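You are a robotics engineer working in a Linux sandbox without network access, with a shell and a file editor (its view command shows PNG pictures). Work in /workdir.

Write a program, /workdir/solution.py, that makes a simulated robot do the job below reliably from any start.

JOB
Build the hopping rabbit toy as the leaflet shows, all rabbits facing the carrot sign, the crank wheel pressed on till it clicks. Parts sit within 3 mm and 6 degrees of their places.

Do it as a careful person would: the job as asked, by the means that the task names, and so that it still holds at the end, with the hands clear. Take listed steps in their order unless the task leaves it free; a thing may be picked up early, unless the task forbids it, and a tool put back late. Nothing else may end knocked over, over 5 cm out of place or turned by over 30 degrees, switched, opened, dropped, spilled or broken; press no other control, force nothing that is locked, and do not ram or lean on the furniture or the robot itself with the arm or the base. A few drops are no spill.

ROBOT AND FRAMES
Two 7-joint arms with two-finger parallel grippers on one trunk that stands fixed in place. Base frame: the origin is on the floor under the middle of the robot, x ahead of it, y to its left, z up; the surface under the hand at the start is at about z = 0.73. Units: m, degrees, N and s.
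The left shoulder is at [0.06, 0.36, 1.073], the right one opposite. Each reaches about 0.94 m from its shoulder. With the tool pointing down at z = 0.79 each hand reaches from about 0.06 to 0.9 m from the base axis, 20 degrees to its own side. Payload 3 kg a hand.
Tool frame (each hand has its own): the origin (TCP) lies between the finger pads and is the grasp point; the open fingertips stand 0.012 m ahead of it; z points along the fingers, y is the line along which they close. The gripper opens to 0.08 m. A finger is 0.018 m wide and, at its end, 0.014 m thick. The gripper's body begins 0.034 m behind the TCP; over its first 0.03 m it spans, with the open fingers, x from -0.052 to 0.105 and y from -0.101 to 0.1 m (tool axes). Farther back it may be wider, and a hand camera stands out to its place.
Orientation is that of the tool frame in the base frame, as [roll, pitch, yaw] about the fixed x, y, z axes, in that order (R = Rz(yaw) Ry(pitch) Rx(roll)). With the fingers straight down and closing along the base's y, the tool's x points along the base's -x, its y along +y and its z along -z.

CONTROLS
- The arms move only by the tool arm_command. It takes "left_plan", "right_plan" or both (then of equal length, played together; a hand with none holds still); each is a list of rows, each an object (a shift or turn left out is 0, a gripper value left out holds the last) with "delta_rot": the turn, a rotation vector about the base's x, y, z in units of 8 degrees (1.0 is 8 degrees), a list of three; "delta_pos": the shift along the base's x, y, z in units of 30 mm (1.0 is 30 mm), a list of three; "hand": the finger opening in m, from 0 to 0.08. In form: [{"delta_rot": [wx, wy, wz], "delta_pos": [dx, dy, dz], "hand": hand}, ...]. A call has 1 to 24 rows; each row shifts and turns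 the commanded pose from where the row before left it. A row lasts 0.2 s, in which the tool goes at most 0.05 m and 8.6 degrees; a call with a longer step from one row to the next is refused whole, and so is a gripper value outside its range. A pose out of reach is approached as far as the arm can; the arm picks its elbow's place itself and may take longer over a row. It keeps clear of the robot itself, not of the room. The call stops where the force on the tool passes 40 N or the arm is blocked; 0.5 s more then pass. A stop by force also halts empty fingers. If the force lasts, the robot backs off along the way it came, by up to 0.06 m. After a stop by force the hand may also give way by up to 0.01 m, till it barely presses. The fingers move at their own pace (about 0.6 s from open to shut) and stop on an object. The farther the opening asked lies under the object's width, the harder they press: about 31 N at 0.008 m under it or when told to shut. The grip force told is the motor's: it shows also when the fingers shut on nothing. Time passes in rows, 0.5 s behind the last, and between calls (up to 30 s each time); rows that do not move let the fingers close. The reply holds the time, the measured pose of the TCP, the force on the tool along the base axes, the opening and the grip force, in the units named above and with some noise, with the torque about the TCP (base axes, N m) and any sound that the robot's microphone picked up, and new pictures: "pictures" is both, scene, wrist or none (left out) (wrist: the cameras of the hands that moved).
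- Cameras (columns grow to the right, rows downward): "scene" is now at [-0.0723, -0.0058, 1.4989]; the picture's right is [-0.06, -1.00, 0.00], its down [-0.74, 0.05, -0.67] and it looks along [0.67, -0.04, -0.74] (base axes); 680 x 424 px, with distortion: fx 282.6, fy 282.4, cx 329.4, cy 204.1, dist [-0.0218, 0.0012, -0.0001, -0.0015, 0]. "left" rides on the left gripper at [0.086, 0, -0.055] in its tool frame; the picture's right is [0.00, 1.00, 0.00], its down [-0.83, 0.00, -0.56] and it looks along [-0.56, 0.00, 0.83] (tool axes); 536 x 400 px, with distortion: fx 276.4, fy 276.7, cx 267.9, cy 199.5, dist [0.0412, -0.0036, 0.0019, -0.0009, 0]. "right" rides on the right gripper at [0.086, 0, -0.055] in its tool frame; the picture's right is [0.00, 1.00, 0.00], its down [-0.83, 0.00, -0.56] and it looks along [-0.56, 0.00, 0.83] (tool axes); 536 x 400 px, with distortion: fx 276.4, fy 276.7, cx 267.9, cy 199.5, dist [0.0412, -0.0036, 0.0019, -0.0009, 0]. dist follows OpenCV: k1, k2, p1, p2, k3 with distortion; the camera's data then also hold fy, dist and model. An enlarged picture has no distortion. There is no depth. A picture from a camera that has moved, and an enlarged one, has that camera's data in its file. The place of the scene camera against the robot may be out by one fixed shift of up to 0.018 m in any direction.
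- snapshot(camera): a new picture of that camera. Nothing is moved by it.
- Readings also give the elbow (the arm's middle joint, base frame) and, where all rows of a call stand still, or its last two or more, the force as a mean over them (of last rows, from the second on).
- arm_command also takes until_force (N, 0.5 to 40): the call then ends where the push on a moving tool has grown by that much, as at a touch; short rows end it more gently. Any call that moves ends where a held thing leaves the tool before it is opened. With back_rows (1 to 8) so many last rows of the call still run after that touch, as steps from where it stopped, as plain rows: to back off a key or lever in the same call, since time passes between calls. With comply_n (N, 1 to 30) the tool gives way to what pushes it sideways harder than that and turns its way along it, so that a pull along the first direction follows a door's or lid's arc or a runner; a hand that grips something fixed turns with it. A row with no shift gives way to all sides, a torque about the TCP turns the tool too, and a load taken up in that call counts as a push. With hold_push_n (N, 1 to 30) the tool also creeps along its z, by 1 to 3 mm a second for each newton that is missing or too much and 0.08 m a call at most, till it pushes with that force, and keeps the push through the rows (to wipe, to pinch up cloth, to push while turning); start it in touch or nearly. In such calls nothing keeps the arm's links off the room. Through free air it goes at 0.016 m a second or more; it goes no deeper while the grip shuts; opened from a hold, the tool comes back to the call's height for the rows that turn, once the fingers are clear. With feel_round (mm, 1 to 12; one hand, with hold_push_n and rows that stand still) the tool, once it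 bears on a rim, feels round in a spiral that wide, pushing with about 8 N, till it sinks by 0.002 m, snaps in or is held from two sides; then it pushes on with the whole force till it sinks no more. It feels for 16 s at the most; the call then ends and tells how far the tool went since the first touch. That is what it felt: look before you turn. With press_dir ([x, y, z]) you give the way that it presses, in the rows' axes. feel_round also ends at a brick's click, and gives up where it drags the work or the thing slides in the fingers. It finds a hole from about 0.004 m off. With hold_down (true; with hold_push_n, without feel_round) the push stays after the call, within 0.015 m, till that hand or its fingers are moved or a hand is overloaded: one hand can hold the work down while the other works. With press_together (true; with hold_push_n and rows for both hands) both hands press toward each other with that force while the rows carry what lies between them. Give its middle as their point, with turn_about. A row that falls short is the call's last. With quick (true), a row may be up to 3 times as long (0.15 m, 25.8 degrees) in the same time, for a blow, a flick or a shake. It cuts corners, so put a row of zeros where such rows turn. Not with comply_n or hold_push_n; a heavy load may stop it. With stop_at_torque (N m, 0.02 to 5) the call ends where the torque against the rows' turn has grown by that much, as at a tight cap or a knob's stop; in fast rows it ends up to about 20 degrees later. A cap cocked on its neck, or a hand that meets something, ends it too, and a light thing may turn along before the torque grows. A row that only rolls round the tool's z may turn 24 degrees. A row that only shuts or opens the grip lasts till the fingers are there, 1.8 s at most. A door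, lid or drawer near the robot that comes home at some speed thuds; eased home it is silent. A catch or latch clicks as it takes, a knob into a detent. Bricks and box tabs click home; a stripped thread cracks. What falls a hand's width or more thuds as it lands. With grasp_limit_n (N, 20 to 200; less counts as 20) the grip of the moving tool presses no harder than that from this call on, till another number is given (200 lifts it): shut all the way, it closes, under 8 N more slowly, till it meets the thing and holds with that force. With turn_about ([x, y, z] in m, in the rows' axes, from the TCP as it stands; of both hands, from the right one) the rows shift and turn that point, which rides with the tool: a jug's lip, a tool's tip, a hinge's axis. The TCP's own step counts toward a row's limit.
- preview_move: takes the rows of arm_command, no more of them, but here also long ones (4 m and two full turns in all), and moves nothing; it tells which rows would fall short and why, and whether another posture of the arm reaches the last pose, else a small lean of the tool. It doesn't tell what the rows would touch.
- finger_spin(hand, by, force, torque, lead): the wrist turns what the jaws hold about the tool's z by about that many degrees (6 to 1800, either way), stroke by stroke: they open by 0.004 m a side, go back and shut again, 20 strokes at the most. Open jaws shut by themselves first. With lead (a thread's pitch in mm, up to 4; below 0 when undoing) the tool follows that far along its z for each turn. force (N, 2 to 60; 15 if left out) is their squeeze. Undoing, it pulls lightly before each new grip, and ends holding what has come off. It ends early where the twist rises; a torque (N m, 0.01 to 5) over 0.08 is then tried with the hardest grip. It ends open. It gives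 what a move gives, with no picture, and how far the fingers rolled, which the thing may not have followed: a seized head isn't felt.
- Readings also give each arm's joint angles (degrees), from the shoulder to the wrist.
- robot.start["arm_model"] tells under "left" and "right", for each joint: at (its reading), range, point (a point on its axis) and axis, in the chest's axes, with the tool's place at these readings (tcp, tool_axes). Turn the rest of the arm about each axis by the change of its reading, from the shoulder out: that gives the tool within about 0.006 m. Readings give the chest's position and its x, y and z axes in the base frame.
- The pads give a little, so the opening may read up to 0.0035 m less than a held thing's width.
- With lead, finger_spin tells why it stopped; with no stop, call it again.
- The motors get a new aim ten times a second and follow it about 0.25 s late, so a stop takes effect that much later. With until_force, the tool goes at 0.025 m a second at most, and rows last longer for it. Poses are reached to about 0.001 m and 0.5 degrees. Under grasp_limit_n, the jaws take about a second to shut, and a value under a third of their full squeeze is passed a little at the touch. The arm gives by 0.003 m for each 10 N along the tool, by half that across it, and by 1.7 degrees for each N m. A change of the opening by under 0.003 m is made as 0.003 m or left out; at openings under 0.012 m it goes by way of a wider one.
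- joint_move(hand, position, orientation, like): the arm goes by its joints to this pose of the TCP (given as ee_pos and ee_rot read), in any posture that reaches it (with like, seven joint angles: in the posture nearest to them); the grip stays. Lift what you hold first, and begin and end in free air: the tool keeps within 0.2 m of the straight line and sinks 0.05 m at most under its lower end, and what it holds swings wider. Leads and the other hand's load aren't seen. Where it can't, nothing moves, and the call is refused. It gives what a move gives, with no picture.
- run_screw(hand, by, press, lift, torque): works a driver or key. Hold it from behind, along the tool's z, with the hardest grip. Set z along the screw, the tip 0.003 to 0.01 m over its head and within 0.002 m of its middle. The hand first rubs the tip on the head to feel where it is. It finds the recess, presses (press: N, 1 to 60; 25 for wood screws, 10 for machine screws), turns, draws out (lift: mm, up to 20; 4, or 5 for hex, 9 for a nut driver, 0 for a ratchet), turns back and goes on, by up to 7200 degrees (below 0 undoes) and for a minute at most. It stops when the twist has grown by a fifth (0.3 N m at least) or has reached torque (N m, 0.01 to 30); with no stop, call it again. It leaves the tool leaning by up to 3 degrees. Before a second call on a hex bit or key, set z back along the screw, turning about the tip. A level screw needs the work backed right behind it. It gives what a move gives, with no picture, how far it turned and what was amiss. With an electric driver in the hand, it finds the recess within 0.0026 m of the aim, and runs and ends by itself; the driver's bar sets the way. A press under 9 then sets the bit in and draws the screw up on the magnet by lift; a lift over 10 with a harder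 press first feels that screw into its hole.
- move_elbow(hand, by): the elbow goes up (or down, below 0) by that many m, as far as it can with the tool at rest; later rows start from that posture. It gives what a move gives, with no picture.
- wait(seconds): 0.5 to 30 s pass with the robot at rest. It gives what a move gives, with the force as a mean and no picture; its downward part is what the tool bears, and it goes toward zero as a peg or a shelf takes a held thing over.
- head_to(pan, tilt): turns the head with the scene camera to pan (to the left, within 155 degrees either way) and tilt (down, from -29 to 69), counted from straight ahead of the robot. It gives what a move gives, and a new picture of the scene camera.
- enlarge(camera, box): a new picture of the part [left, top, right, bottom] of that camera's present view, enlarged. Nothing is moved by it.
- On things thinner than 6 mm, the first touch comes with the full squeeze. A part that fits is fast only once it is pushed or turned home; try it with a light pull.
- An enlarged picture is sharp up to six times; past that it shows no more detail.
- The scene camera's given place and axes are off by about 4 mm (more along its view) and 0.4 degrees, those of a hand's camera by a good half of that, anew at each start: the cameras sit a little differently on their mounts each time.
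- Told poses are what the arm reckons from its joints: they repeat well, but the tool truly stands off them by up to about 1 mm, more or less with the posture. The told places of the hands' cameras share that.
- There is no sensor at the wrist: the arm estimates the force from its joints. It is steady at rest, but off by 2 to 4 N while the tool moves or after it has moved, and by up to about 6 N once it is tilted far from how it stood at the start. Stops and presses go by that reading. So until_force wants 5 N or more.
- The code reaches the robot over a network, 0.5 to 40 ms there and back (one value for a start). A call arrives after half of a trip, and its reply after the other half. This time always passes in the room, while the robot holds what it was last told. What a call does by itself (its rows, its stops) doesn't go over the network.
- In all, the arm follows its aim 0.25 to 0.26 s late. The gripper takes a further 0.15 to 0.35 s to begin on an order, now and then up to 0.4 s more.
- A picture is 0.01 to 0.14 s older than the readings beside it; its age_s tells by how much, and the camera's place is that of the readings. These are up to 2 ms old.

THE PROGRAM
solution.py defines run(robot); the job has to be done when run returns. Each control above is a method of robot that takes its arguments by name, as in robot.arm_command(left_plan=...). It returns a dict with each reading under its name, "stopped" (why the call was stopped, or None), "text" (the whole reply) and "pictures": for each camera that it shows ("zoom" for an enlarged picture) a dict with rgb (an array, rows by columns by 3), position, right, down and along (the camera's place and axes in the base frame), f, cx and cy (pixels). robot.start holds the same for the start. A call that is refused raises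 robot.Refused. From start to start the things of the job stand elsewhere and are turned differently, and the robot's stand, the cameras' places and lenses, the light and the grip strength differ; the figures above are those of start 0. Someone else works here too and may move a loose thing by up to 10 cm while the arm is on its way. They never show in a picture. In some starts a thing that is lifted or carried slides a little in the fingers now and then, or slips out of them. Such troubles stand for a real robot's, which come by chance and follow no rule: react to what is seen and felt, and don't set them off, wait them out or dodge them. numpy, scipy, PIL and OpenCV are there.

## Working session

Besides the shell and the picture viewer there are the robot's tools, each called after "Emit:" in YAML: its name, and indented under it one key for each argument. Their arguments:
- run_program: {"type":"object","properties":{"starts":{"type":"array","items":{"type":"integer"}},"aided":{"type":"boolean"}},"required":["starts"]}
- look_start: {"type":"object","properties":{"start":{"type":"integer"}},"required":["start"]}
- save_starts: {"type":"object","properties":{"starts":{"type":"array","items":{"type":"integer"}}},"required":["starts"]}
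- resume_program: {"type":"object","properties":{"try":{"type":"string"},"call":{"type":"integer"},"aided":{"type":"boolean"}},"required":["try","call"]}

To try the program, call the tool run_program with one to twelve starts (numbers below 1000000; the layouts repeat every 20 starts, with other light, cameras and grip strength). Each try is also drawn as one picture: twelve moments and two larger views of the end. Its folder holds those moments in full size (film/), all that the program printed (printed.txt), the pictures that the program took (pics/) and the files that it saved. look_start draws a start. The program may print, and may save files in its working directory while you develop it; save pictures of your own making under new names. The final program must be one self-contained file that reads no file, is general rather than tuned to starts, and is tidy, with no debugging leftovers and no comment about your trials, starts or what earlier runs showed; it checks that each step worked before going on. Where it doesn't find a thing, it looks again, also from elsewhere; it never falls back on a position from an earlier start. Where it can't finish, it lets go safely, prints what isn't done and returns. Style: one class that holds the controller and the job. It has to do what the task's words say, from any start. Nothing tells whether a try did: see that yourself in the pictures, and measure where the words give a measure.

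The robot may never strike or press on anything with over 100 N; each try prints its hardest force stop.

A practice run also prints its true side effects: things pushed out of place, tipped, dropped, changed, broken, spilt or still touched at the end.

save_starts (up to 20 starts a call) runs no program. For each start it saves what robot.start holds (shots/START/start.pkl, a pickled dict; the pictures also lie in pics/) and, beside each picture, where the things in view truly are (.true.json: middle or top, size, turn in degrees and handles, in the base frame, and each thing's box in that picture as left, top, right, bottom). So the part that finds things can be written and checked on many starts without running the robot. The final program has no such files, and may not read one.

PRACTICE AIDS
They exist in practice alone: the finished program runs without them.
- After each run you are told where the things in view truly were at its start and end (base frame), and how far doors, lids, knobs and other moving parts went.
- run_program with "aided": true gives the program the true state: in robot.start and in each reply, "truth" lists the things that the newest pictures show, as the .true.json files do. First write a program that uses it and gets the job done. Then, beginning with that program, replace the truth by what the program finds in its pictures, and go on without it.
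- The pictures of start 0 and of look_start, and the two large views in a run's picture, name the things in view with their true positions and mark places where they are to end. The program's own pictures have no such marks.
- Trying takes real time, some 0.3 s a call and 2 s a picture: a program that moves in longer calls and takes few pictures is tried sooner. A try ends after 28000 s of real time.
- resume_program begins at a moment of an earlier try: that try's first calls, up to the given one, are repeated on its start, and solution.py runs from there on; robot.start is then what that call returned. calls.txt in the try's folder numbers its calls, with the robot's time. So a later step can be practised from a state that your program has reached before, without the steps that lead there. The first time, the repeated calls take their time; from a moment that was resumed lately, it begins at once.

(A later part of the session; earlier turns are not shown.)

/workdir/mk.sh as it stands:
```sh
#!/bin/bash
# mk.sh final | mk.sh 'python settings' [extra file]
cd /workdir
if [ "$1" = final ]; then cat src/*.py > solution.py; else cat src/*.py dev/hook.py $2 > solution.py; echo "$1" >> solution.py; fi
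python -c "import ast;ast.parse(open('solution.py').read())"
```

```bash
cd /workdir && cat src/40_job.py
```

```text
# ---------------------------------------------------------------- controller and job

class Setback(Exception):
    """A step did not work."""


class ToyBuilder:
    SIDES = ("left", "right")
    FAST, SLOW, CREEP = 45.0, 10.0, 2.0
    MAT_HEIGHT = 750.0
    ON_MAT = (4, 4, 2, 0.3, 0.3, 1.5)
    SEARCH = (0, 0, 0.3, -0.3, 0.6, -0.6, 0, 0.9, -0.9, 0.3, -0.3, 1.2, -1.2)
    IN_FINGERS = (2, 0.3, 2, 0.7, 2, 0.7)

    def __init__(self, robot):
        self.robot = robot
        self.now = robot.start
        self.mount = {side: inverse(self.tool(side)) @ told_camera(robot.start["pictures"][side]) for side in self.SIDES}
        self.shoulder = {side: 1000 * np.add(robot.start["chest position"], robot.start["arm_model"][side]["point"][0])
                         for side in self.SIDES}
        self.goal = {side: self.tool(side) for side in self.SIDES}
        self.head = None
        self.mat = None
        self.at = {}
        self.built = ["plinth"]
        self.held = {}

    # ------------------------------------------------------------ readings and moves

    def tool(self, side):
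        pose = shift(*np.multiply(self.now[side + "_ee_pos"], 1000))
        pose[:3, :3] = Rotation.from_euler("xyz", self.now[side + "_ee_rot"], degrees=True).as_matrix()
        return pose

    def gap(self, side):
        return 1000 * self.now[side + "_finger_gap"]

    def origin(self, side):
        """The pose that the next rows count from: the last goal, unless the tool is far from it."""
        lag = offset(self.tool(side), self.goal[side])
        return self.goal[side] @ step(lag * (1.0 if np.abs(lag).max() > 1.0 else 0.3))

    def rows(self, side, path, pace, start=None):
        rows, here = [], self.origin(side) if start is None else start
        self.goal[side] = path[-1]
        for pose in path:
            way, spin = pose[:3, 3] - here[:3, 3], rotation_vector(pose @ inverse(here))
            count = int(max(1, np.ceil(np.linalg.norm(way) / pace), np.ceil(np.linalg.norm(spin) / 8)))
            rows += [{"delta_pos": list(way / count / 30), "delta_rot": list(spin / count / 8)}] * count
            here = pose
        return rows

    def play(self, plans, **options):
        """Runs the rows of one hand or both; tells why they were stopped, if they were."""
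        length = max(len(rows) for rows in plans.values())
        for first in range(0, length, 24):
            batch = {side + "_plan": (rows + [{}] * length)[first:min(first + 24, length)] for side, rows in plans.items()}
            self.now = self.robot.arm_command(**batch, **options)
            for side, (name, grip) in self.held.items():
                self.at[name] = self.tool(side) @ grip
            if self.now["stopped"]:
                return self.now["stopped"]
        return None

    def move(self, side, *path, pace=FAST, opening=None, rest=2, start=None):
        rows = self.rows(side, path, pace, start) + [{}] * rest
        if opening is not None:
            rows[0] = {**rows[0], "hand": opening / 1000}
        stopped = self.play({side: rows})
        if stopped:
            raise Setback(f"the {side} arm was stopped: {stopped}")

    def nudge(self, side, way, pace=CREEP):
        """Shifts the commanded pose by just this much, wherever the tool has got to."""
        self.move(side, shift(*way) @ self.goal[side], pace=pace, rest=1, start=self.goal[side])

    def set_opening(self, side, opening):
        self.play({side: [{"hand": opening / 1000}, {}]})

    def rise_needed(self, side, start, goal):
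        """How far the straight way between two poses must be lifted to clear everything."""
        points = [HAND_UNDERSIDE, cube((0, 0, 5), np.array([9, self.gap(side) / 2 + 15, 6]))]
        name, grip = self.held.get(side, (None, None))
        if name:
            points.append(carry(grip, PARTS[name].shape.corners))
        spin = rotation_vector(goal @ inverse(start))
        swept = np.vstack([carry(shift(*(start + share * (goal - start))[:3, 3]) @ turn(*share * spin)
                                 @ shift(*-start[:3, 3]) @ start, np.vstack(points)) for share in np.linspace(0, 1, 40)])
        rise = self.mat[2, 3] + 25 - swept[:, 2].min()
        for other, pose in self.at.items():
            corners = carry(pose, PARTS[other].shape.corners)
            over = ((swept > corners.min(0) - 20) & (swept < corners.max(0) + 20))[:, :2].all(1)
            if other != name and over.any():
                rise = max(rise, corners[:, 2].max() + 12 - swept[over, 2].min())
        return max(rise, 0.0)

    def way_to(self, side, goal):
        """Up, across and down."""
        here = self.tool(side)
        height = max(here[2, 3], goal[2, 3])
        start, end = raised(here, height - here[2, 3]), raised(goal, height - goal[2, 3])
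        stops = [start, end]
        if np.linalg.norm(offset(end, start)[3:]) > 135:
            stops.insert(1, shift(*(start + end)[:3, 3] / 2) @ aimed(0))
        rise = max(self.rise_needed(side, *leg) for leg in zip(stops, stops[1:]))
        stops = [raised(pose, rise) for pose in stops]
        return [stops[0], *stops, stops[-1], goal]

    def travel(self, side, goal, opening=None):
        self.move(side, *self.way_to(side, goal), opening=opening)

    def parking(self, side):
        return shift(420, np.sign(self.shoulder[side][1]) * 480, 1050) @ aimed(0)

    def park(self, side):
        if np.linalg.norm(offset(self.tool(side), self.parking(side))) > 10:
            self.move(side, *self.way_to(side, self.parking(side)), rest=0)

    def spare_reach(self, side, pose):
        axis = pose[:3, 2]
        arm = pose[:3, 3] - 207 * axis - self.shoulder[side]
        return 719 - np.hypot(np.linalg.norm(np.cross(arm, axis)) - 88, arm @ axis)

    # ------------------------------------------------------------ looking

    def look(self, side, *close_ups):
        """The hand camera's picture, and an enlarged one around each set of points."""
        tool = self.tool(side)
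        camera, scene = tool @ self.mount[side], [(fingers(self.gap(side)), tool)]
        views = [as_view(self.robot.snapshot(camera=side)["pictures"][side], camera, scene)]
        for points in close_ups:
            box = box_around(views[0], points)
            if box:
                views.append(as_view(self.robot.enlarge(camera=side, box=box)["pictures"]["zoom"], camera, scene))
        return views

    def look_from_head(self, points, margin=8):
        """An enlarged picture of the head's camera around these points."""
        box = box_around(self.head, points, margin, 1 / 6)
        reply = self.robot.enlarge(camera="scene", box=box) if box else self.robot.snapshot(camera="scene")
        return as_view(reply["pictures"]["zoom" if box else "scene"], self.head.camera, self.hands())

    def register_head(self, thing, pose, view, spread, others, spans):
        """Corrects the head camera's place so that it sees the thing where the hands have found it."""
        found = fit(thing, pose, [view], spread, others, spans)
        if found.match > 0.6:
            self.head = self.head._replace(camera=pose @ inverse(found.pose) @ view.camera)
        return view._replace(camera=self.head.camera)

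    def hands(self):
        return [(thing, self.tool(side)) for side in self.SIDES for thing in (HAND, fingers(self.gap(side)))]

    def around(self, *names):
        """Everything but these parts."""
        return [(HOLDERS, self.mat)] + [(PARTS[name].shape, pose) for name, pose in self.at.items() if name not in names]

    def measure(self, names, views, spread, spans, frame=None):
        """Fits the parts as one rigid thing; the spread is meant in the frame's axes."""
        others = self.around(*names)
        frame = self.at[names[0]] if frame is None else frame
        thing = joined(*[(PARTS[name].shape, inverse(frame) @ self.at[name]) for name in names])
        found = fit(thing, frame, views, spread, others, spans)
        if found.match < 0.5:
            raise Setback(f"the {names[0]} is not where it should be")
        for name in names:
            self.at[name] = found.pose @ inverse(frame) @ self.at[name]
        return found

    def measure_toy(self, names, views, spread=ON_MAT, spans=(3, 1.2, 0.5)):
        """Fits these parts of the toy; its other parts go along with them."""
        before = self.at[names[0]]
        self.measure(names, views, spread, spans)
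        for name in set(self.built) - set(names):
            self.at[name] = self.at[names[0]] @ inverse(before) @ self.at[name]

    def measure_held(self, side, views):
        name, tool = self.held[side][0], self.tool(side)
        self.measure([name], views, self.IN_FINGERS, (2.5, 1, 0.4), tool)
        self.held[side] = name, inverse(tool) @ self.at[name]

    def calibrate(self, side):
        """Finds where the camera sits on the hand from its view of the open fingers."""
        tool, pads = self.tool(side), pad_edges(self.gap(side))
        halves = [carry(tool, pads.corners[pads.corners[:, 1] * sign > 0]) for sign in (1, -1)]
        views = [view._replace(scene=()) for view in self.look(side, *halves)]
        guesses = search(pads, [raised(tool, height) for height in (-4, -2, 0, 2, 4)], views[0], 8)
        black = np.array([(9, sign * (self.gap(side) / 2 + 7.5), z) for sign in (1, -1) for z in (-2, 2, 6)])
        fits = [fit(pads, guess, views, (3, 3, 3, 0.25, 0.25, 0.25), spans=(1.5, 0.6, 0.25), prior=tool)
                for guess in guesses]
        found = max(fits, key=lambda each: each.match - colour_at(views[0], carry(each.pose, black)).mean() / 200)
        if found.match > 0.6:
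            self.mount[side] = inverse(found.pose) @ views[0].camera
        return found

    def survey(self):
        """Finds the mat, first from the head, then from both hands."""
        picture = self.robot.start["pictures"]["scene"]
        view = as_view(picture, told_camera(picture), self.hands())
        self.mat = levelled(fit(KIT, find_mat(view, self.MAT_HEIGHT)[0], [view], (20, 20, 1, 0.3, 0.3, 3), spans=(25, 12, 6)).pose)
        self.head = view._replace(camera=inverse(self.mat) @ view.camera)
        goals = {side: self.mat @ shift(-60, sign * 200, 230) @ aimed(0) for side, sign in zip(self.SIDES, (1, -1))}
        self.play({side: [{"hand": 0.08}] + self.rows(side, [goal], self.FAST) + [{}] * 3 for side, goal in goals.items()})
        for side in self.SIDES:
            self.calibrate(side)
            views = self.look(side)
            guess = search(KIT, [self.mat @ turn(z=yaw) for yaw in (-2, 0, 2)], views[0], 60, count=1)[0]
            self.mat = levelled(fit(KIT, guess, views, (5, 5, 5, 0.3, 0.3, 2), [(HOLDERS, guess)], (8, 4, 2, 1)).pose)
        self.head = self.head._replace(camera=self.mat @ self.head.camera)
        self.register_head(KIT, self.mat, self.head, (25, 25, 25, 0.4, 0.4, 1), [(HOLDERS, self.mat)], (16, 10, 6, 6))
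        self.at = {name: self.mat @ shift(*part.home) for name, part in PARTS.items()}

    # ------------------------------------------------------------ handling parts

    def seat(self, name):
        part = PARTS[name]
        return self.at[part.parent] @ shift(*np.subtract(part.seat, PARTS[part.parent].seat))

    def choose_grip(self, name, grips, goal):
        """The hand, and the tool's pose on the part, that reach both places with the least lean."""
        choices = []
        for order, grip in enumerate(grips):
            for lean in range(grip.leans[0], grip.leans[1] + 1, 5):
                hold = shift(*grip.point) @ shift(z=lean / 10) @ aimed(grip.yaw, lean) @ shift(z=-GROOVE)
                spare = min(self.spare_reach(grip.side, raised(pose, height) @ hold)
                            for pose in (self.at[name], goal) for height in (0, PARTS[name].depth + 25))
                choices.append((max(12 - spare, 0), lean + 6 * order, grip.side, hold))
        short, _, side, hold = min(choices, key=lambda choice: choice[:2])
        return side, hold, short

    def pick(self, name, side, hold):
        part = PARTS[name]
        self.park(self.SIDES[side == "left"])
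        self.travel(side, raised(levelled(self.at[name]) @ hold, 45), opening=min(part.width + 22, 80))
        views = self.look(side, carry(self.at[name], part.shape.corners))
        guesses = [self.at[name]] + search(part.shape, [self.at[name]], views[-1], 15, self.around(name))
        self.at[name] = max((fit(part.shape, guess, views, self.ON_MAT, self.around(name), (3, 1.2)) for guess in guesses),
                            key=lambda found: found.match).pose
        self.measure([name], views, self.ON_MAT, (2, 0.8))
        grasp = levelled(self.at[name]) @ hold
        self.move(side, raised(grasp, 35), grasp, pace=self.SLOW)
        self.measure([name], self.look(side, carry(self.at[name], part.shape.corners)), (1, 1, 1, 0.3, 0.3, 1), (2, 0.8))
        grasp = levelled(self.at[name]) @ hold
        if np.abs(offset(grasp, self.tool(side))[:3]).max() > 1.0:
            self.move(side, grasp)
        tool = self.tool(side)
        self.set_opening(side, 0)
        if not part.width - 5 < self.gap(side) < part.width + 2:
            raise Setback(f"the fingers did not close on the {name}")
        self.held[side] = name, inverse(hold)
        self.move(side, raised(tool, 28), pace=self.SLOW / 2, rest=0)

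    def holding_at(self, side, pose):
        """The tool's pose that brings the held part to this pose."""
        return pose @ inverse(self.held[side][1])

    def aim(self, side, name, seat_name):
        """Measures the toy and the held part in the same pictures."""
        part = PARTS[seat_name]
        views = self.look(side, cube(raised(self.seat(seat_name), part.depth + 10)[:3, 3], 30))
        self.measure_held(side, views)
        top = [other for other in self.built if other.endswith(("deck", "guide"))]
        self.measure_toy(top or self.built, views)

    def line_up(self, side, pose, point, within):
        """Brings a point of the held part right over its place in this pose; bobbing keeps the joints from sticking."""
        name, point = self.held[side][0], np.array(point, float)
        for bob in (1.5, -1.5) * 5:
            miss = (carry(pose, point) - carry(self.at[name], point)) * [1, 1, 0]
            if (np.abs(miss @ pose[:3, :2]) < within).all():
                return
            self.nudge(side, 0.55 * miss + [0, 0, bob])

    def peck(self, side, pose, point, within, depth):
        """From over its place, lowers a point of the held part to this depth under the pose; backs off if it is held up."""
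        name, point = self.held[side][0], np.array(point, float)
        self.move(side, self.holding_at(side, raised(pose, 2)), pace=self.CREEP)
        self.line_up(side, pose, point, within)
        way = (carry(self.at[name], point) - carry(pose, point))[2] + depth
        self.nudge(side, (0, 0, -way))
        self.measure_held(side, self.look(side))
        if (carry(pose, point) - carry(self.at[name], point))[2] > depth / 2:
            return True
        self.nudge(side, (0, 0, way))
        return False

    def insert(self, side, name, seat_name):
        part = PARTS[seat_name]
        self.travel(side, self.holding_at(side, raised(self.seat(seat_name), part.depth + 15)))
        self.aim(side, name, seat_name)
        self.move(side, self.holding_at(side, raised(self.seat(seat_name), part.depth + 4)), pace=self.SLOW / 2)
        for aside in self.SEARCH:
            self.aim(side, name, seat_name)
            seat = self.seat(seat_name) @ (shift(x=aside) if part.shape is CARROT else shift(y=aside))
            if self.peck(side, raised(seat, part.depth), (0, 0, 0), part.within, 4):
                break
        else:
            raise Setback(f"the {name} does not go in")
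        self.nudge(side, (0, 0, seat[2, 3] + 3 - self.at[name][2, 3]), pace=self.SLOW / 2)
        self.nudge(side, (0, 0, seat[2, 3] + (0.5 if part.shape is RABBIT else -1.5) - self.at[name][2, 3]))

    def squeeze_hands(self, way):
        """Moves both hands by this much toward each other along the shaft."""
        along = self.at["cam shaft"][:3, 1]
        self.play({side: [{"delta_pos": list(sign * way * along / 4 / 30)}] * 4 + [{}]
                   for side, sign in zip(self.SIDES, (-1, 1))})

    def push_on(self, side):
        return 1.0 * np.dot(self.now[side + "_force"], self.at["cam shaft"][:3, 1])

    def brace_shaft(self):
        """Sets the left fingers astride the shaft, behind the middle cam."""
        def fork(back):
            return levelled(self.at["cam shaft"]) @ shift(0, CAM_Y[1] + 7.5 + back, -1) @ aimed(-90, 20) @ shift(9, 0, -10)

        self.travel("left", raised(fork(8), 45), opening=15)
        self.measure_toy(self.built, self.look("left"))
        self.move("left", raised(fork(8), 35), fork(6), fork(0.5), pace=self.SLOW)

    def fit_crank(self, side, name):
        self.travel(side, self.holding_at(side, self.seat(name) @ shift(y=-55)))
        self.brace_shaft()
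        idle = self.push_on("left")
        for across, up in ((0, 0.2), (0, 1.3), (0, -1), (1.2, 0.2), (-1.2, 0.2)):
            self.measure_held(side, self.look(side, carry(self.at[name], CRANK.corners)))
            self.move(side, self.holding_at(side, self.seat(name) @ shift(y=-21)), pace=self.SLOW / 2)
            views = self.look(side, cube(carry(self.seat(name), np.array([0, 0, 0])), 22))
            self.measure(["right wall"], views, (2, 2, 2, 1, 0.1, 0.3), (4, 2, 0.8, 0.4))
            self.at["cam shaft"][2, 3] = self.at["right wall"][2, 3] + PARTS["cam shaft"].seat[2] - PARTS["right wall"].seat[2]
            self.measure(["cam shaft"], views, (1, 2, 0.01, 0.01, 0.3, 0.2), (3, 1.2, 0.5))
            self.move(side, *[self.holding_at(side, self.seat(name) @ shift(across, -back, up)) for back in (17, 5)], pace=self.CREEP)
            if self.push_on("left") - idle < 3:
                break
            self.move(side, self.holding_at(side, self.seat(name) @ shift(y=-55)), pace=self.SLOW / 2)
        else:
            raise Setback(f"the {name} does not go on")
        self.move(side, self.holding_at(side, self.seat(name) @ shift(z=up)), pace=self.CREEP)
        del self.held[side]
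        self.set_opening(side, 60)

        def presser(back):
            return levelled(self.seat(name)) @ shift(0, -17 - back, 0) @ aimed(-90, -15) @ shift(-9, 0, -10)

        self.move(side, self.tool(side), raised(presser(14), 10), pace=self.SLOW)
        self.set_opening(side, 0)
        self.move(side, presser(12), presser(0), pace=self.SLOW / 2)
        way, clicked = 0.0, False
        while not clicked and way < 22 and self.push_on("left") - idle < 31:
            self.squeeze_hands(2.0)
            way += 2.0
            clicked = any(word in str(self.now.get("heard")) for word in ("snap", "click"))
        self.squeeze_hands(-way - 3)
        self.move("left", raised(self.tool("left"), 60), pace=self.SLOW)
        self.move(side, self.tool(side), raised(presser(30), 30), pace=self.SLOW, opening=60)
        self.measure([name], self.look(side, carry(self.at[name], CRANK.corners)), (1, 2, 1, 1, 3, 1), (2.5, 0.8))
        if not clicked:
            raise Setback(f"the {name} did not click")

    def tab_places(self):
        """How far the tabs of the left and the right wall stand to the left of their places, seen from the head."""
        view = self.look_from_head(carry(self.at["plinth"], np.array([(0, 130, 0), (0, -150, 0), (0, 0, 130)])))
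        view = self.register_head(DECK, self.at["deck"], view, (3, 3, 3, 0.3, 0.2, 0.3), self.around("deck"), (5, 2.5, 1))
        self.measure_toy(["plinth"], [view], (3, 3, 0.1, 0.05, 0.05, 1), (5, 2.5, 1))
        places = []
        for name in ("left wall", "right wall"):
            self.at[name] = self.seat(name)
            self.measure([name], [view], (0.2, 0.3, 0.2, 2, 0.1, 0.1), (4, 2, 1))
            places.append(carry(inverse(self.seat(name)) @ self.at[name], np.array([0, 0, 108]))[1])
        return places

    def fit_deck(self, side, name):
        """Sets the deck aslant on the left wall's tabs, then on the right wall's, then lowers it."""
        def aslant(along, y, height):
            return self.seat(name) @ shift(0, along + y, height) @ turn(x=-2) @ shift(y=-y)

        part = PARTS[name]
        self.travel(side, self.holding_at(side, aslant(0, WALL_Y, part.depth + 9)))
        self.measure_held(side, self.look(side))
        for end, y in enumerate((WALL_Y, -WALL_Y)):
            for aside in self.SEARCH:
                along = self.tab_places()[end] + aside
                if self.peck(side, aslant(along, y, part.depth), (0, y, 0), part.within, 3.4):
                    break
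            else:
                raise Setback(f"the {name} does not go on")
        self.move(side, *[self.holding_at(side, raised(self.seat(name), height)) for height in (5, -1.5)], pace=self.CREEP)
        self.release(side)

    def release(self, side):
        name, _ = self.held.pop(side)
        self.set_opening(side, min(PARTS[name].width + 16, 80))
        self.move(side, raised(self.tool(side), 40), pace=self.SLOW)
        self.measure([name], self.look(side, carry(self.at[name], PARTS[name].shape.corners)), (1, 1, 1.5, 1, 1, 1), (2.5, 0.8))

    def mount_part(self, name):
        part = PARTS[name]
        side, hold, short = self.choose_grip(name, part.grips[:1] if part.shape is WALL else part.grips, self.seat(name))
        if short > 4 and part.shape is WALL:
            side, hold, _ = self.choose_grip(name, part.grips[:1], self.seat("left wall"))
            self.pick(name, side, hold)
            self.insert(side, name, "left wall")
            self.release(side)
            side, hold, _ = self.choose_grip(name, part.grips[1:], self.seat(name))
        self.pick(name, side, hold)
        if part.shape is CRANK:
            self.fit_crank(side, name)
        elif part.shape is DECK:
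            self.fit_deck(side, name)
        else:
            self.insert(side, name, name)
            self.release(side)
        self.built.append(name)

    def build(self):
        self.survey()
        for name in PARTS:
            if name not in self.built:
                self.mount_part(name)
        for side in self.SIDES:
            self.park(side)


def run(robot):
    ToyBuilder(robot).build()
```

```bash
cd /workdir && cat dev/hook.py dev/smoke.py dev/lg dev/vv.py dev/vis.py dev/cat.py dev/anom.py; ls dev; nproc
```

```text
# ================================================================ DEV HOOKS
import pickle, os, json, glob, time, traceback
np.set_printoptions(precision=2, suppress=True, linewidth=200)
LOG = open('log.txt', 'w')
def log(*a):
    print(*a, file=LOG, flush=True)
class Counting:
    def __init__(s, r): s.r = r; s.n = 0; s.start = r.start; s.Refused = r.Refused; s.truth = r.start.get('truth'); s.clock = 0
    def __getattr__(s, k):
        f = getattr(s.r, k)
        def g(**kw):
            s.n += 1; r = f(**kw)
            if r.get('truth'): s.truth = r['truth']
            s.clock = r.get('clock', s.clock)
            extra = [l for l in r['text'].split('\n') if l.strip() and l.split(':')[0] not in r and 'picture' not in l and 'truth' not in l]
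            if r.get('stopped') or extra or r.get('heard') or 'heard' in r['text']: log('   !! call', s.n, k, r.get('stopped'), r.get('heard'), [e[:160] for e in extra])
            return r
        return g
def draw_items(view, items, others):
    im = np.clip(view.image[..., ::-1], 0, 255).astype('u1').copy()
    for t, p in items:
        pts, n = edge_points(t, p, view, others)
        if not len(pts): continue
        q, _ = project(view, carry(p, pts)); pl, st = edges_near(view, q, n, 3); ok = ((abs(pl) < 1.2) & (st > 0)).any(1)
        for a, o in zip(q, ok): cv2.circle(im, (int(a[0] * 16), int(a[1] * 16)), 14, (255, 255, 0) if o else (255, 0, 255), -1, cv2.LINE_AA, 4)
    return im[::-1, ::-1]
class Dev(ToyBuilder):
    k = 0
    def look(s, side, *c):
        v = super().look(side, *c); s.k += 1
        if SAVE: pickle.dump(dict(views=[(x.image.astype('u1'), x.camera, x.focal, x.centre, x.dist) for x in v], tool=s.tool(side), gap=s.gap(side), side=side, at=dict(s.at), mat=s.mat, held=dict(s.held), built=list(s.built), truth=s.robot.truth), open('v%03d.pkl' % s.k, 'wb'))
        return v
    def look_from_head(s, *a, **kw):
        x = super().look_from_head(*a, **kw); s.k += 1
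        if SAVE: pickle.dump(dict(views=[(x.image.astype('u1'), x.camera, x.focal, x.centre, x.dist)], tool=s.tool('left'), tools={h: s.tool(h) for h in s.SIDES}, gap=s.gap('left'), side='head', at=dict(s.at), mat=s.mat, held=dict(s.held), built=list(s.built), truth=s.robot.truth), open('v%03d.pkl' % s.k, 'wb'))
        return x
    def register_head(s, *a):
        c = s.head.camera; r = super().register_head(*a); log('  head', offset(s.head.camera, c)); return r
    def tab_places(s):
        r = super().tab_places(); log('  tabs', np.array(r)); return r
    def peck(s, *a):
        r = super().peck(*a); log(' PECK', s.held[a[0]][0], r); return r
    def squeeze_hands(s, w):
        super().squeeze_hands(w); log('  squeeze', w, s.now['left_force'], s.now['right_force'])
    def true_miss(s, name):
        c = PARTS[name].shape.corners; mid = carry(s.at[name], (c.min(0) + c.max(0)) / 2)
        d = [mid - np.array(t['centre']) * 1000 for t in s.robot.truth or [] if name.split()[-1] in t['name'].split() and 'centre' in t]
        return min(d, key=np.linalg.norm).round(1) if d else None
    def measure(s, names, views, spread, spans, frame=None, **kw):
        others = s.around(*names); before = s.at[names[0]]; F = None
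        try:
            F = super().measure(names, views, spread, spans, frame, **kw); return F
        finally:
            log('  v%03d c%d' % (s.k, s.robot.n), names[0], '+%d' % (len(names) - 1), 'HELD' if frame is not None else '', 'moved', offset(s.at[names[0]], before), 'match', F and (round(float(F.match), 2), F.samples), 'true', s.true_miss(names[0]))
            if SAVE:
                th = joined(*[(PARTS[n].shape, s.at[n]) for n in names])
                ims = [np.pad(i, ((0, max(0, 400 - i.shape[0])), (0, max(0, 536 - i.shape[1])), (0, 0)))[:400, :536] if i.shape[1] < 600 else i[::-1, ::-1] for i in (draw_items(v, [(th, np.eye(4))], others) for v in views)]
                cv2.imwrite('m%03d_%s.jpg' % (s.k, names[0].replace(' ', '_')), np.hstack(ims))
    def calibrate(s, side):
        m = s.mount[side]; F = super().calibrate(side); log('calib', side, offset(s.mount[side], m), round(F.match, 2)); return F
    def move(s, side, *path, **kw):
        try: return super().move(side, *path, **kw)
        finally:
            t = s.tool(side); rel = ''
            if side in s.held:
                n, g = s.held[side]; rel = 'seat %s' % offset(t @ g, s.seat(n))
            log('  move c%d t%.0f' % (s.robot.n, s.robot.clock), side[0], 'err', (t - path[-1])[:3, 3].round(1), 'F', s.now[side + '_force'], 'gap %.1f' % s.gap(side), rel)
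    def choose_grip(s, name, *a):
        r = super().choose_grip(name, *a); log(' grip', name, r[0], 'lean %.0f' % np.degrees(np.arccos(-r[1][2, 2])), *r[2:]); return r
    def mount_part(s, name):
        log('== %s call %d t %.0f' % (name, s.robot.n, s.robot.clock))
        pickle.dump({k: tuple(v._replace(scene=())) if k == 'head' else v for k, v in s.__dict__.items() if k not in ('robot', 'now', 'survey')}, open('state_%d.pkl' % s.robot.n, 'wb'))
        if name == STOP: raise SystemError('stop')
        super().mount_part(name)
        log('== seated', name, offset(s.at[name], s.seat(name)))
def run(robot):
    r = Counting(robot)
    if RESUME:
        d = Dev.__new__(Dev); d.__dict__.update(pickle.load(open(RESUME, 'rb'))); d.robot = r; d.now = robot.wait(seconds=0.5); d.survey = lambda: None; d.head = View(*d.head); d.goal = {h: d.tool(h) for h in d.SIDES}
        r.n = int(RESUME.split('_')[-1][:-4]) + 1
    else: d = Dev(r)
    try: MAIN(d)
    except Exception as e:
        log(traceback.format_exc()); print('ENDED', repr(e))
    print('built', len(d.built), 'calls', r.n, 'clock', r.clock)
SAVE, STOP, RESUME, MAIN = True, None, None, lambda d: d.build()
# smoke test: runs solution.py against a stub robot (no physics, stale pictures); catches python errors only
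import pickle,sys,os,numpy as np,copy
from scipy.spatial.transform import Rotation as R
os.makedirs('/tmp/smoke',exist_ok=True); os.chdir('/tmp/smoke')
G={'__name__':'sol'}; exec(compile(open('/workdir/solution.py').read(),'solution.py','exec'),G)
class Robot:
    class Refused(Exception): pass
    def __init__(s,n):
        s.start=pickle.load(open('/workdir/shots/%d/start.pkl'%n,'rb')); s.now={k:copy.copy(v) for k,v in s.start.items()}; s.now.update(stopped=None,text='',heard='snap'); s.now.pop('truth',0); s.t=0
    def arm_command(s,left_plan=(),right_plan=(),**o):
        assert 0<max(len(left_plan),len(right_plan))<=24
        s.now=dict(s.now); s.now['clock']+=0.2*max(len(left_plan),len(right_plan))+.5
        for h,plan in (('left',left_plan),('right',right_plan)):
            for r in plan:
                p=np.array(r.get('delta_pos',[0,0,0]))*.03; w=np.array(r.get('delta_rot',[0,0,0]))*8
                assert np.linalg.norm(p)<=.05 and np.linalg.norm(w)<=8.6
                s.now[h+'_ee_pos']=list(np.add(s.now[h+'_ee_pos'],p)); s.now[h+'_ee_rot']=list((R.from_rotvec(w,degrees=True)*R.from_euler('xyz',s.now[h+'_ee_rot'],degrees=True)).as_euler('xyz',degrees=True))
                if 'hand' in r:
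                    assert 0<=r['hand']<=.08
                    f=sys._getframe(); w=0
                    while f:
                        if f.f_code.co_name=='pick': w=G['PARTS'][f.f_locals['name']].width/1000
                        f=f.f_back
                    s.now[h+'_finger_gap']=max(r['hand'],w)
        return s.now
    def wait(s,**k): return s.now
    def snapshot(s,camera): return dict(text='',pictures={camera:s.start['pictures'][camera]})
    def head_to(s,**k): return dict(s.now,pictures={'scene':s.start['pictures']['scene']})
    def enlarge(s,camera,box): return dict(text='',pictures={'zoom':s.start['pictures'][camera]})
real=G['fit']; calls=[0]
def fit(thing,guess,views,*a,**k):
    calls[0]+=1; f=real(thing,guess,views,*a,**k)
    return f if calls[0]==1 else G['Fit'](guess,0.95,200)
G['fit']=fit; rs=G['search']
G['search']=lambda thing,guesses,*a,**k:(rs(thing,guesses,*a,**k),[guesses[len(guesses)//2]])[1]
G['RESUME']=None
G['run'](Robot(int(sys.argv[1]) if len(sys.argv)>1 else 0))
if os.path.exists('log.txt'): os.system('grep -A25 Traceback log.txt | tail -8')
#!/bin/bash
grep -v '^  File\|^    \|^Traceback' /workdir/runs/$1/log.txt | sed 's/  */ /g; s/\[ /[/g; s/ \]/]/g' | cut -c1-${2:-170}
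# vv.py run k[:i] ... -> writes raw views as jpgs and tiles them
import sys,pickle,cv2,numpy as np
P=[]
for a in sys.argv[3:]:
    k,_,sel=a.partition(':'); d=pickle.load(open('/workdir/runs/%s/v%03d.pkl'%(sys.argv[2],int(k)),'rb'))
    for i in (range(len(d['views'])) if not sel else map(int,sel)):
        p=cv2.resize(d['views'][i][0][::-1,::-1,::-1],(536,400)); cv2.putText(p,'v%s.%d'%(k,i),(5,15),0,0.5,(0,255,255),1); P.append(p)
cols=int(sys.argv[1])
while len(P)%cols: P.append(P[0]*0)
cv2.imwrite('/workdir/pics/t.png',np.vstack([np.hstack(P[i:i+cols]) for i in range(0,len(P),cols)]))
import pickle,glob,os,sys,time
for f in sorted(glob.glob('/workdir/src/[123]*.py')): exec(open(f).read())
def load(f): return pickle.load(open(f+'.pkl','rb'))
def mkview(P,mount=np.eye(4),scene=()):
    C=np.eye(4); C[:3,:3]=Rotation.from_matrix(np.stack([P['right'],P['down'],P['along']],1)).as_matrix(); C[:3,3]=P['position']*1000
    return View(P['rgb'].astype('f4'),C@mount,np.array([P['f'],P.get('fy',P['f'])]),np.array([P['cx'],P['cy']])-0.5,P.get('dist',np.zeros(5)),list(scene))
def draw(view,items,scale=2,gain=1.0):
    im=cv2.resize(np.clip(view.image[...,::-1]*gain,0,255).astype('u1'),None,fx=scale,fy=scale,interpolation=cv2.INTER_CUBIC)
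    for k,(t,p) in enumerate(items):
        pts,n=edge_points(t,p,view,[it for j,it in enumerate(items) if j!=k])
        if not len(pts): continue
        q,_=project(view,carry(p,pts)); pl,st=edges_near(view,q,n,3); ok=((abs(pl)<1.2)&(st>0)).any(1)
        for a,o in zip((q+0.5)*scale-0.5,ok): cv2.circle(im,(int(a[0]*16),int(a[1]*16)),20,(255,255,0) if o else (255,0,255),-1,cv2.LINE_AA,4)
    return im[::-1,::-1]
def sheet(ims,cols,out):
    h=max(i.shape[0] for i in ims); w=max(i.shape[1] for i in ims)
    ims=[np.pad(i,((0,h-i.shape[0]),(0,w-i.shape[1]),(0,0))) for i in ims]
    while len(ims)%cols: ims.append(ims[0]*0)
    cv2.imwrite(out,np.vstack([np.hstack(ims[i:i+cols]) for i in range(0,len(ims),cols)]))
np.set_printoptions(precision=2,suppress=True,linewidth=160)
def loadv(f,fing=True):
    d=load(f); sc=[(fingers(d['gap']),d['tool'])] if fing else []
    d['v']=[View(im.astype('f4'),c,fo,ce,di,sc) for im,c,fo,ce,di in d['views']]; return d
import sys,cv2,numpy as np
# cat.py cols files... : tiles all 536x400 panes of the files into pics/t.png
cols=int(sys.argv[1]); P=[]
for f in sys.argv[2:]:
    f,_,sel=f.partition(':'); im=cv2.imread(f); n=max(1,im.shape[1]//536)
    for i in (range(n) if not sel else [int(c) for c in sel]):
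        p=cv2.resize(im[:,i*536:(i+1)*536] if im.shape[0]<=400 else im,(536,400)); cv2.putText(p,'/'.join(f.split('/')[-2:])[4:-4],(5,15),0,0.5,(0,255,255),1); P.append(p)
while len(P)%cols: P.append(P[0]*0)
cv2.imwrite('/workdir/pics/t.png',np.vstack([np.hstack(P[i:i+cols]) for i in range(0,len(P),cols)]))
import re,sys,glob,numpy as np
for pat in sys.argv[1:]:
  for f in sorted(glob.glob('/workdir/runs/%s/log.txt'%pat)):
    n=0
    for l in open(f):
        m=re.match(r'\s+v(\d+) c(\d+) (.*?) \+(\d+) (HELD)? ?moved \[(.*?)\] match (None|\((.*?), (\d+)\))',l)
        if not m: continue
        mv=np.array(m[6].split(),float); ma=float(m[8] or 0)
        if ma<0.72 or (m[5] and (abs(mv[:3]).max()>1.6 or abs(mv[3:]).max()>1.3)):
            n+=1
            if n<6: print(f.split('/')[-2][4:],re.sub(r'\s+',' ',l)[:110])
anom.py
base.py
bob.py
calgrid.py
cat.py
e1.py
e2.py
e3.py
e4.py
e5.py
e6.py
e7.py
e8.py
hook.py
lg
m1.py
m2.py
m3.py
m4.py
m5.py
m6.py
m7.py
m8.py
meas1.py
meas2.py
mont.py
pfit.py
rect.py
smoke.py
stats.py
t1.py
t2.py
t3.py
t4.py
t5.py
t6.py
t7.py
util.py
vis.py
vv.py
x1.py
x30.py
x31.py
zoomchk.py
2
```

```bash
cd /workdir && ./mk.sh "" && python dev/smoke.py; df -h /workdir | tail -1; du -sh runs
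```

```text
built 13 calls 293 clock 300.6
/dev/vda        252G  5.2G   77G   7% /
3.4G	runs
```

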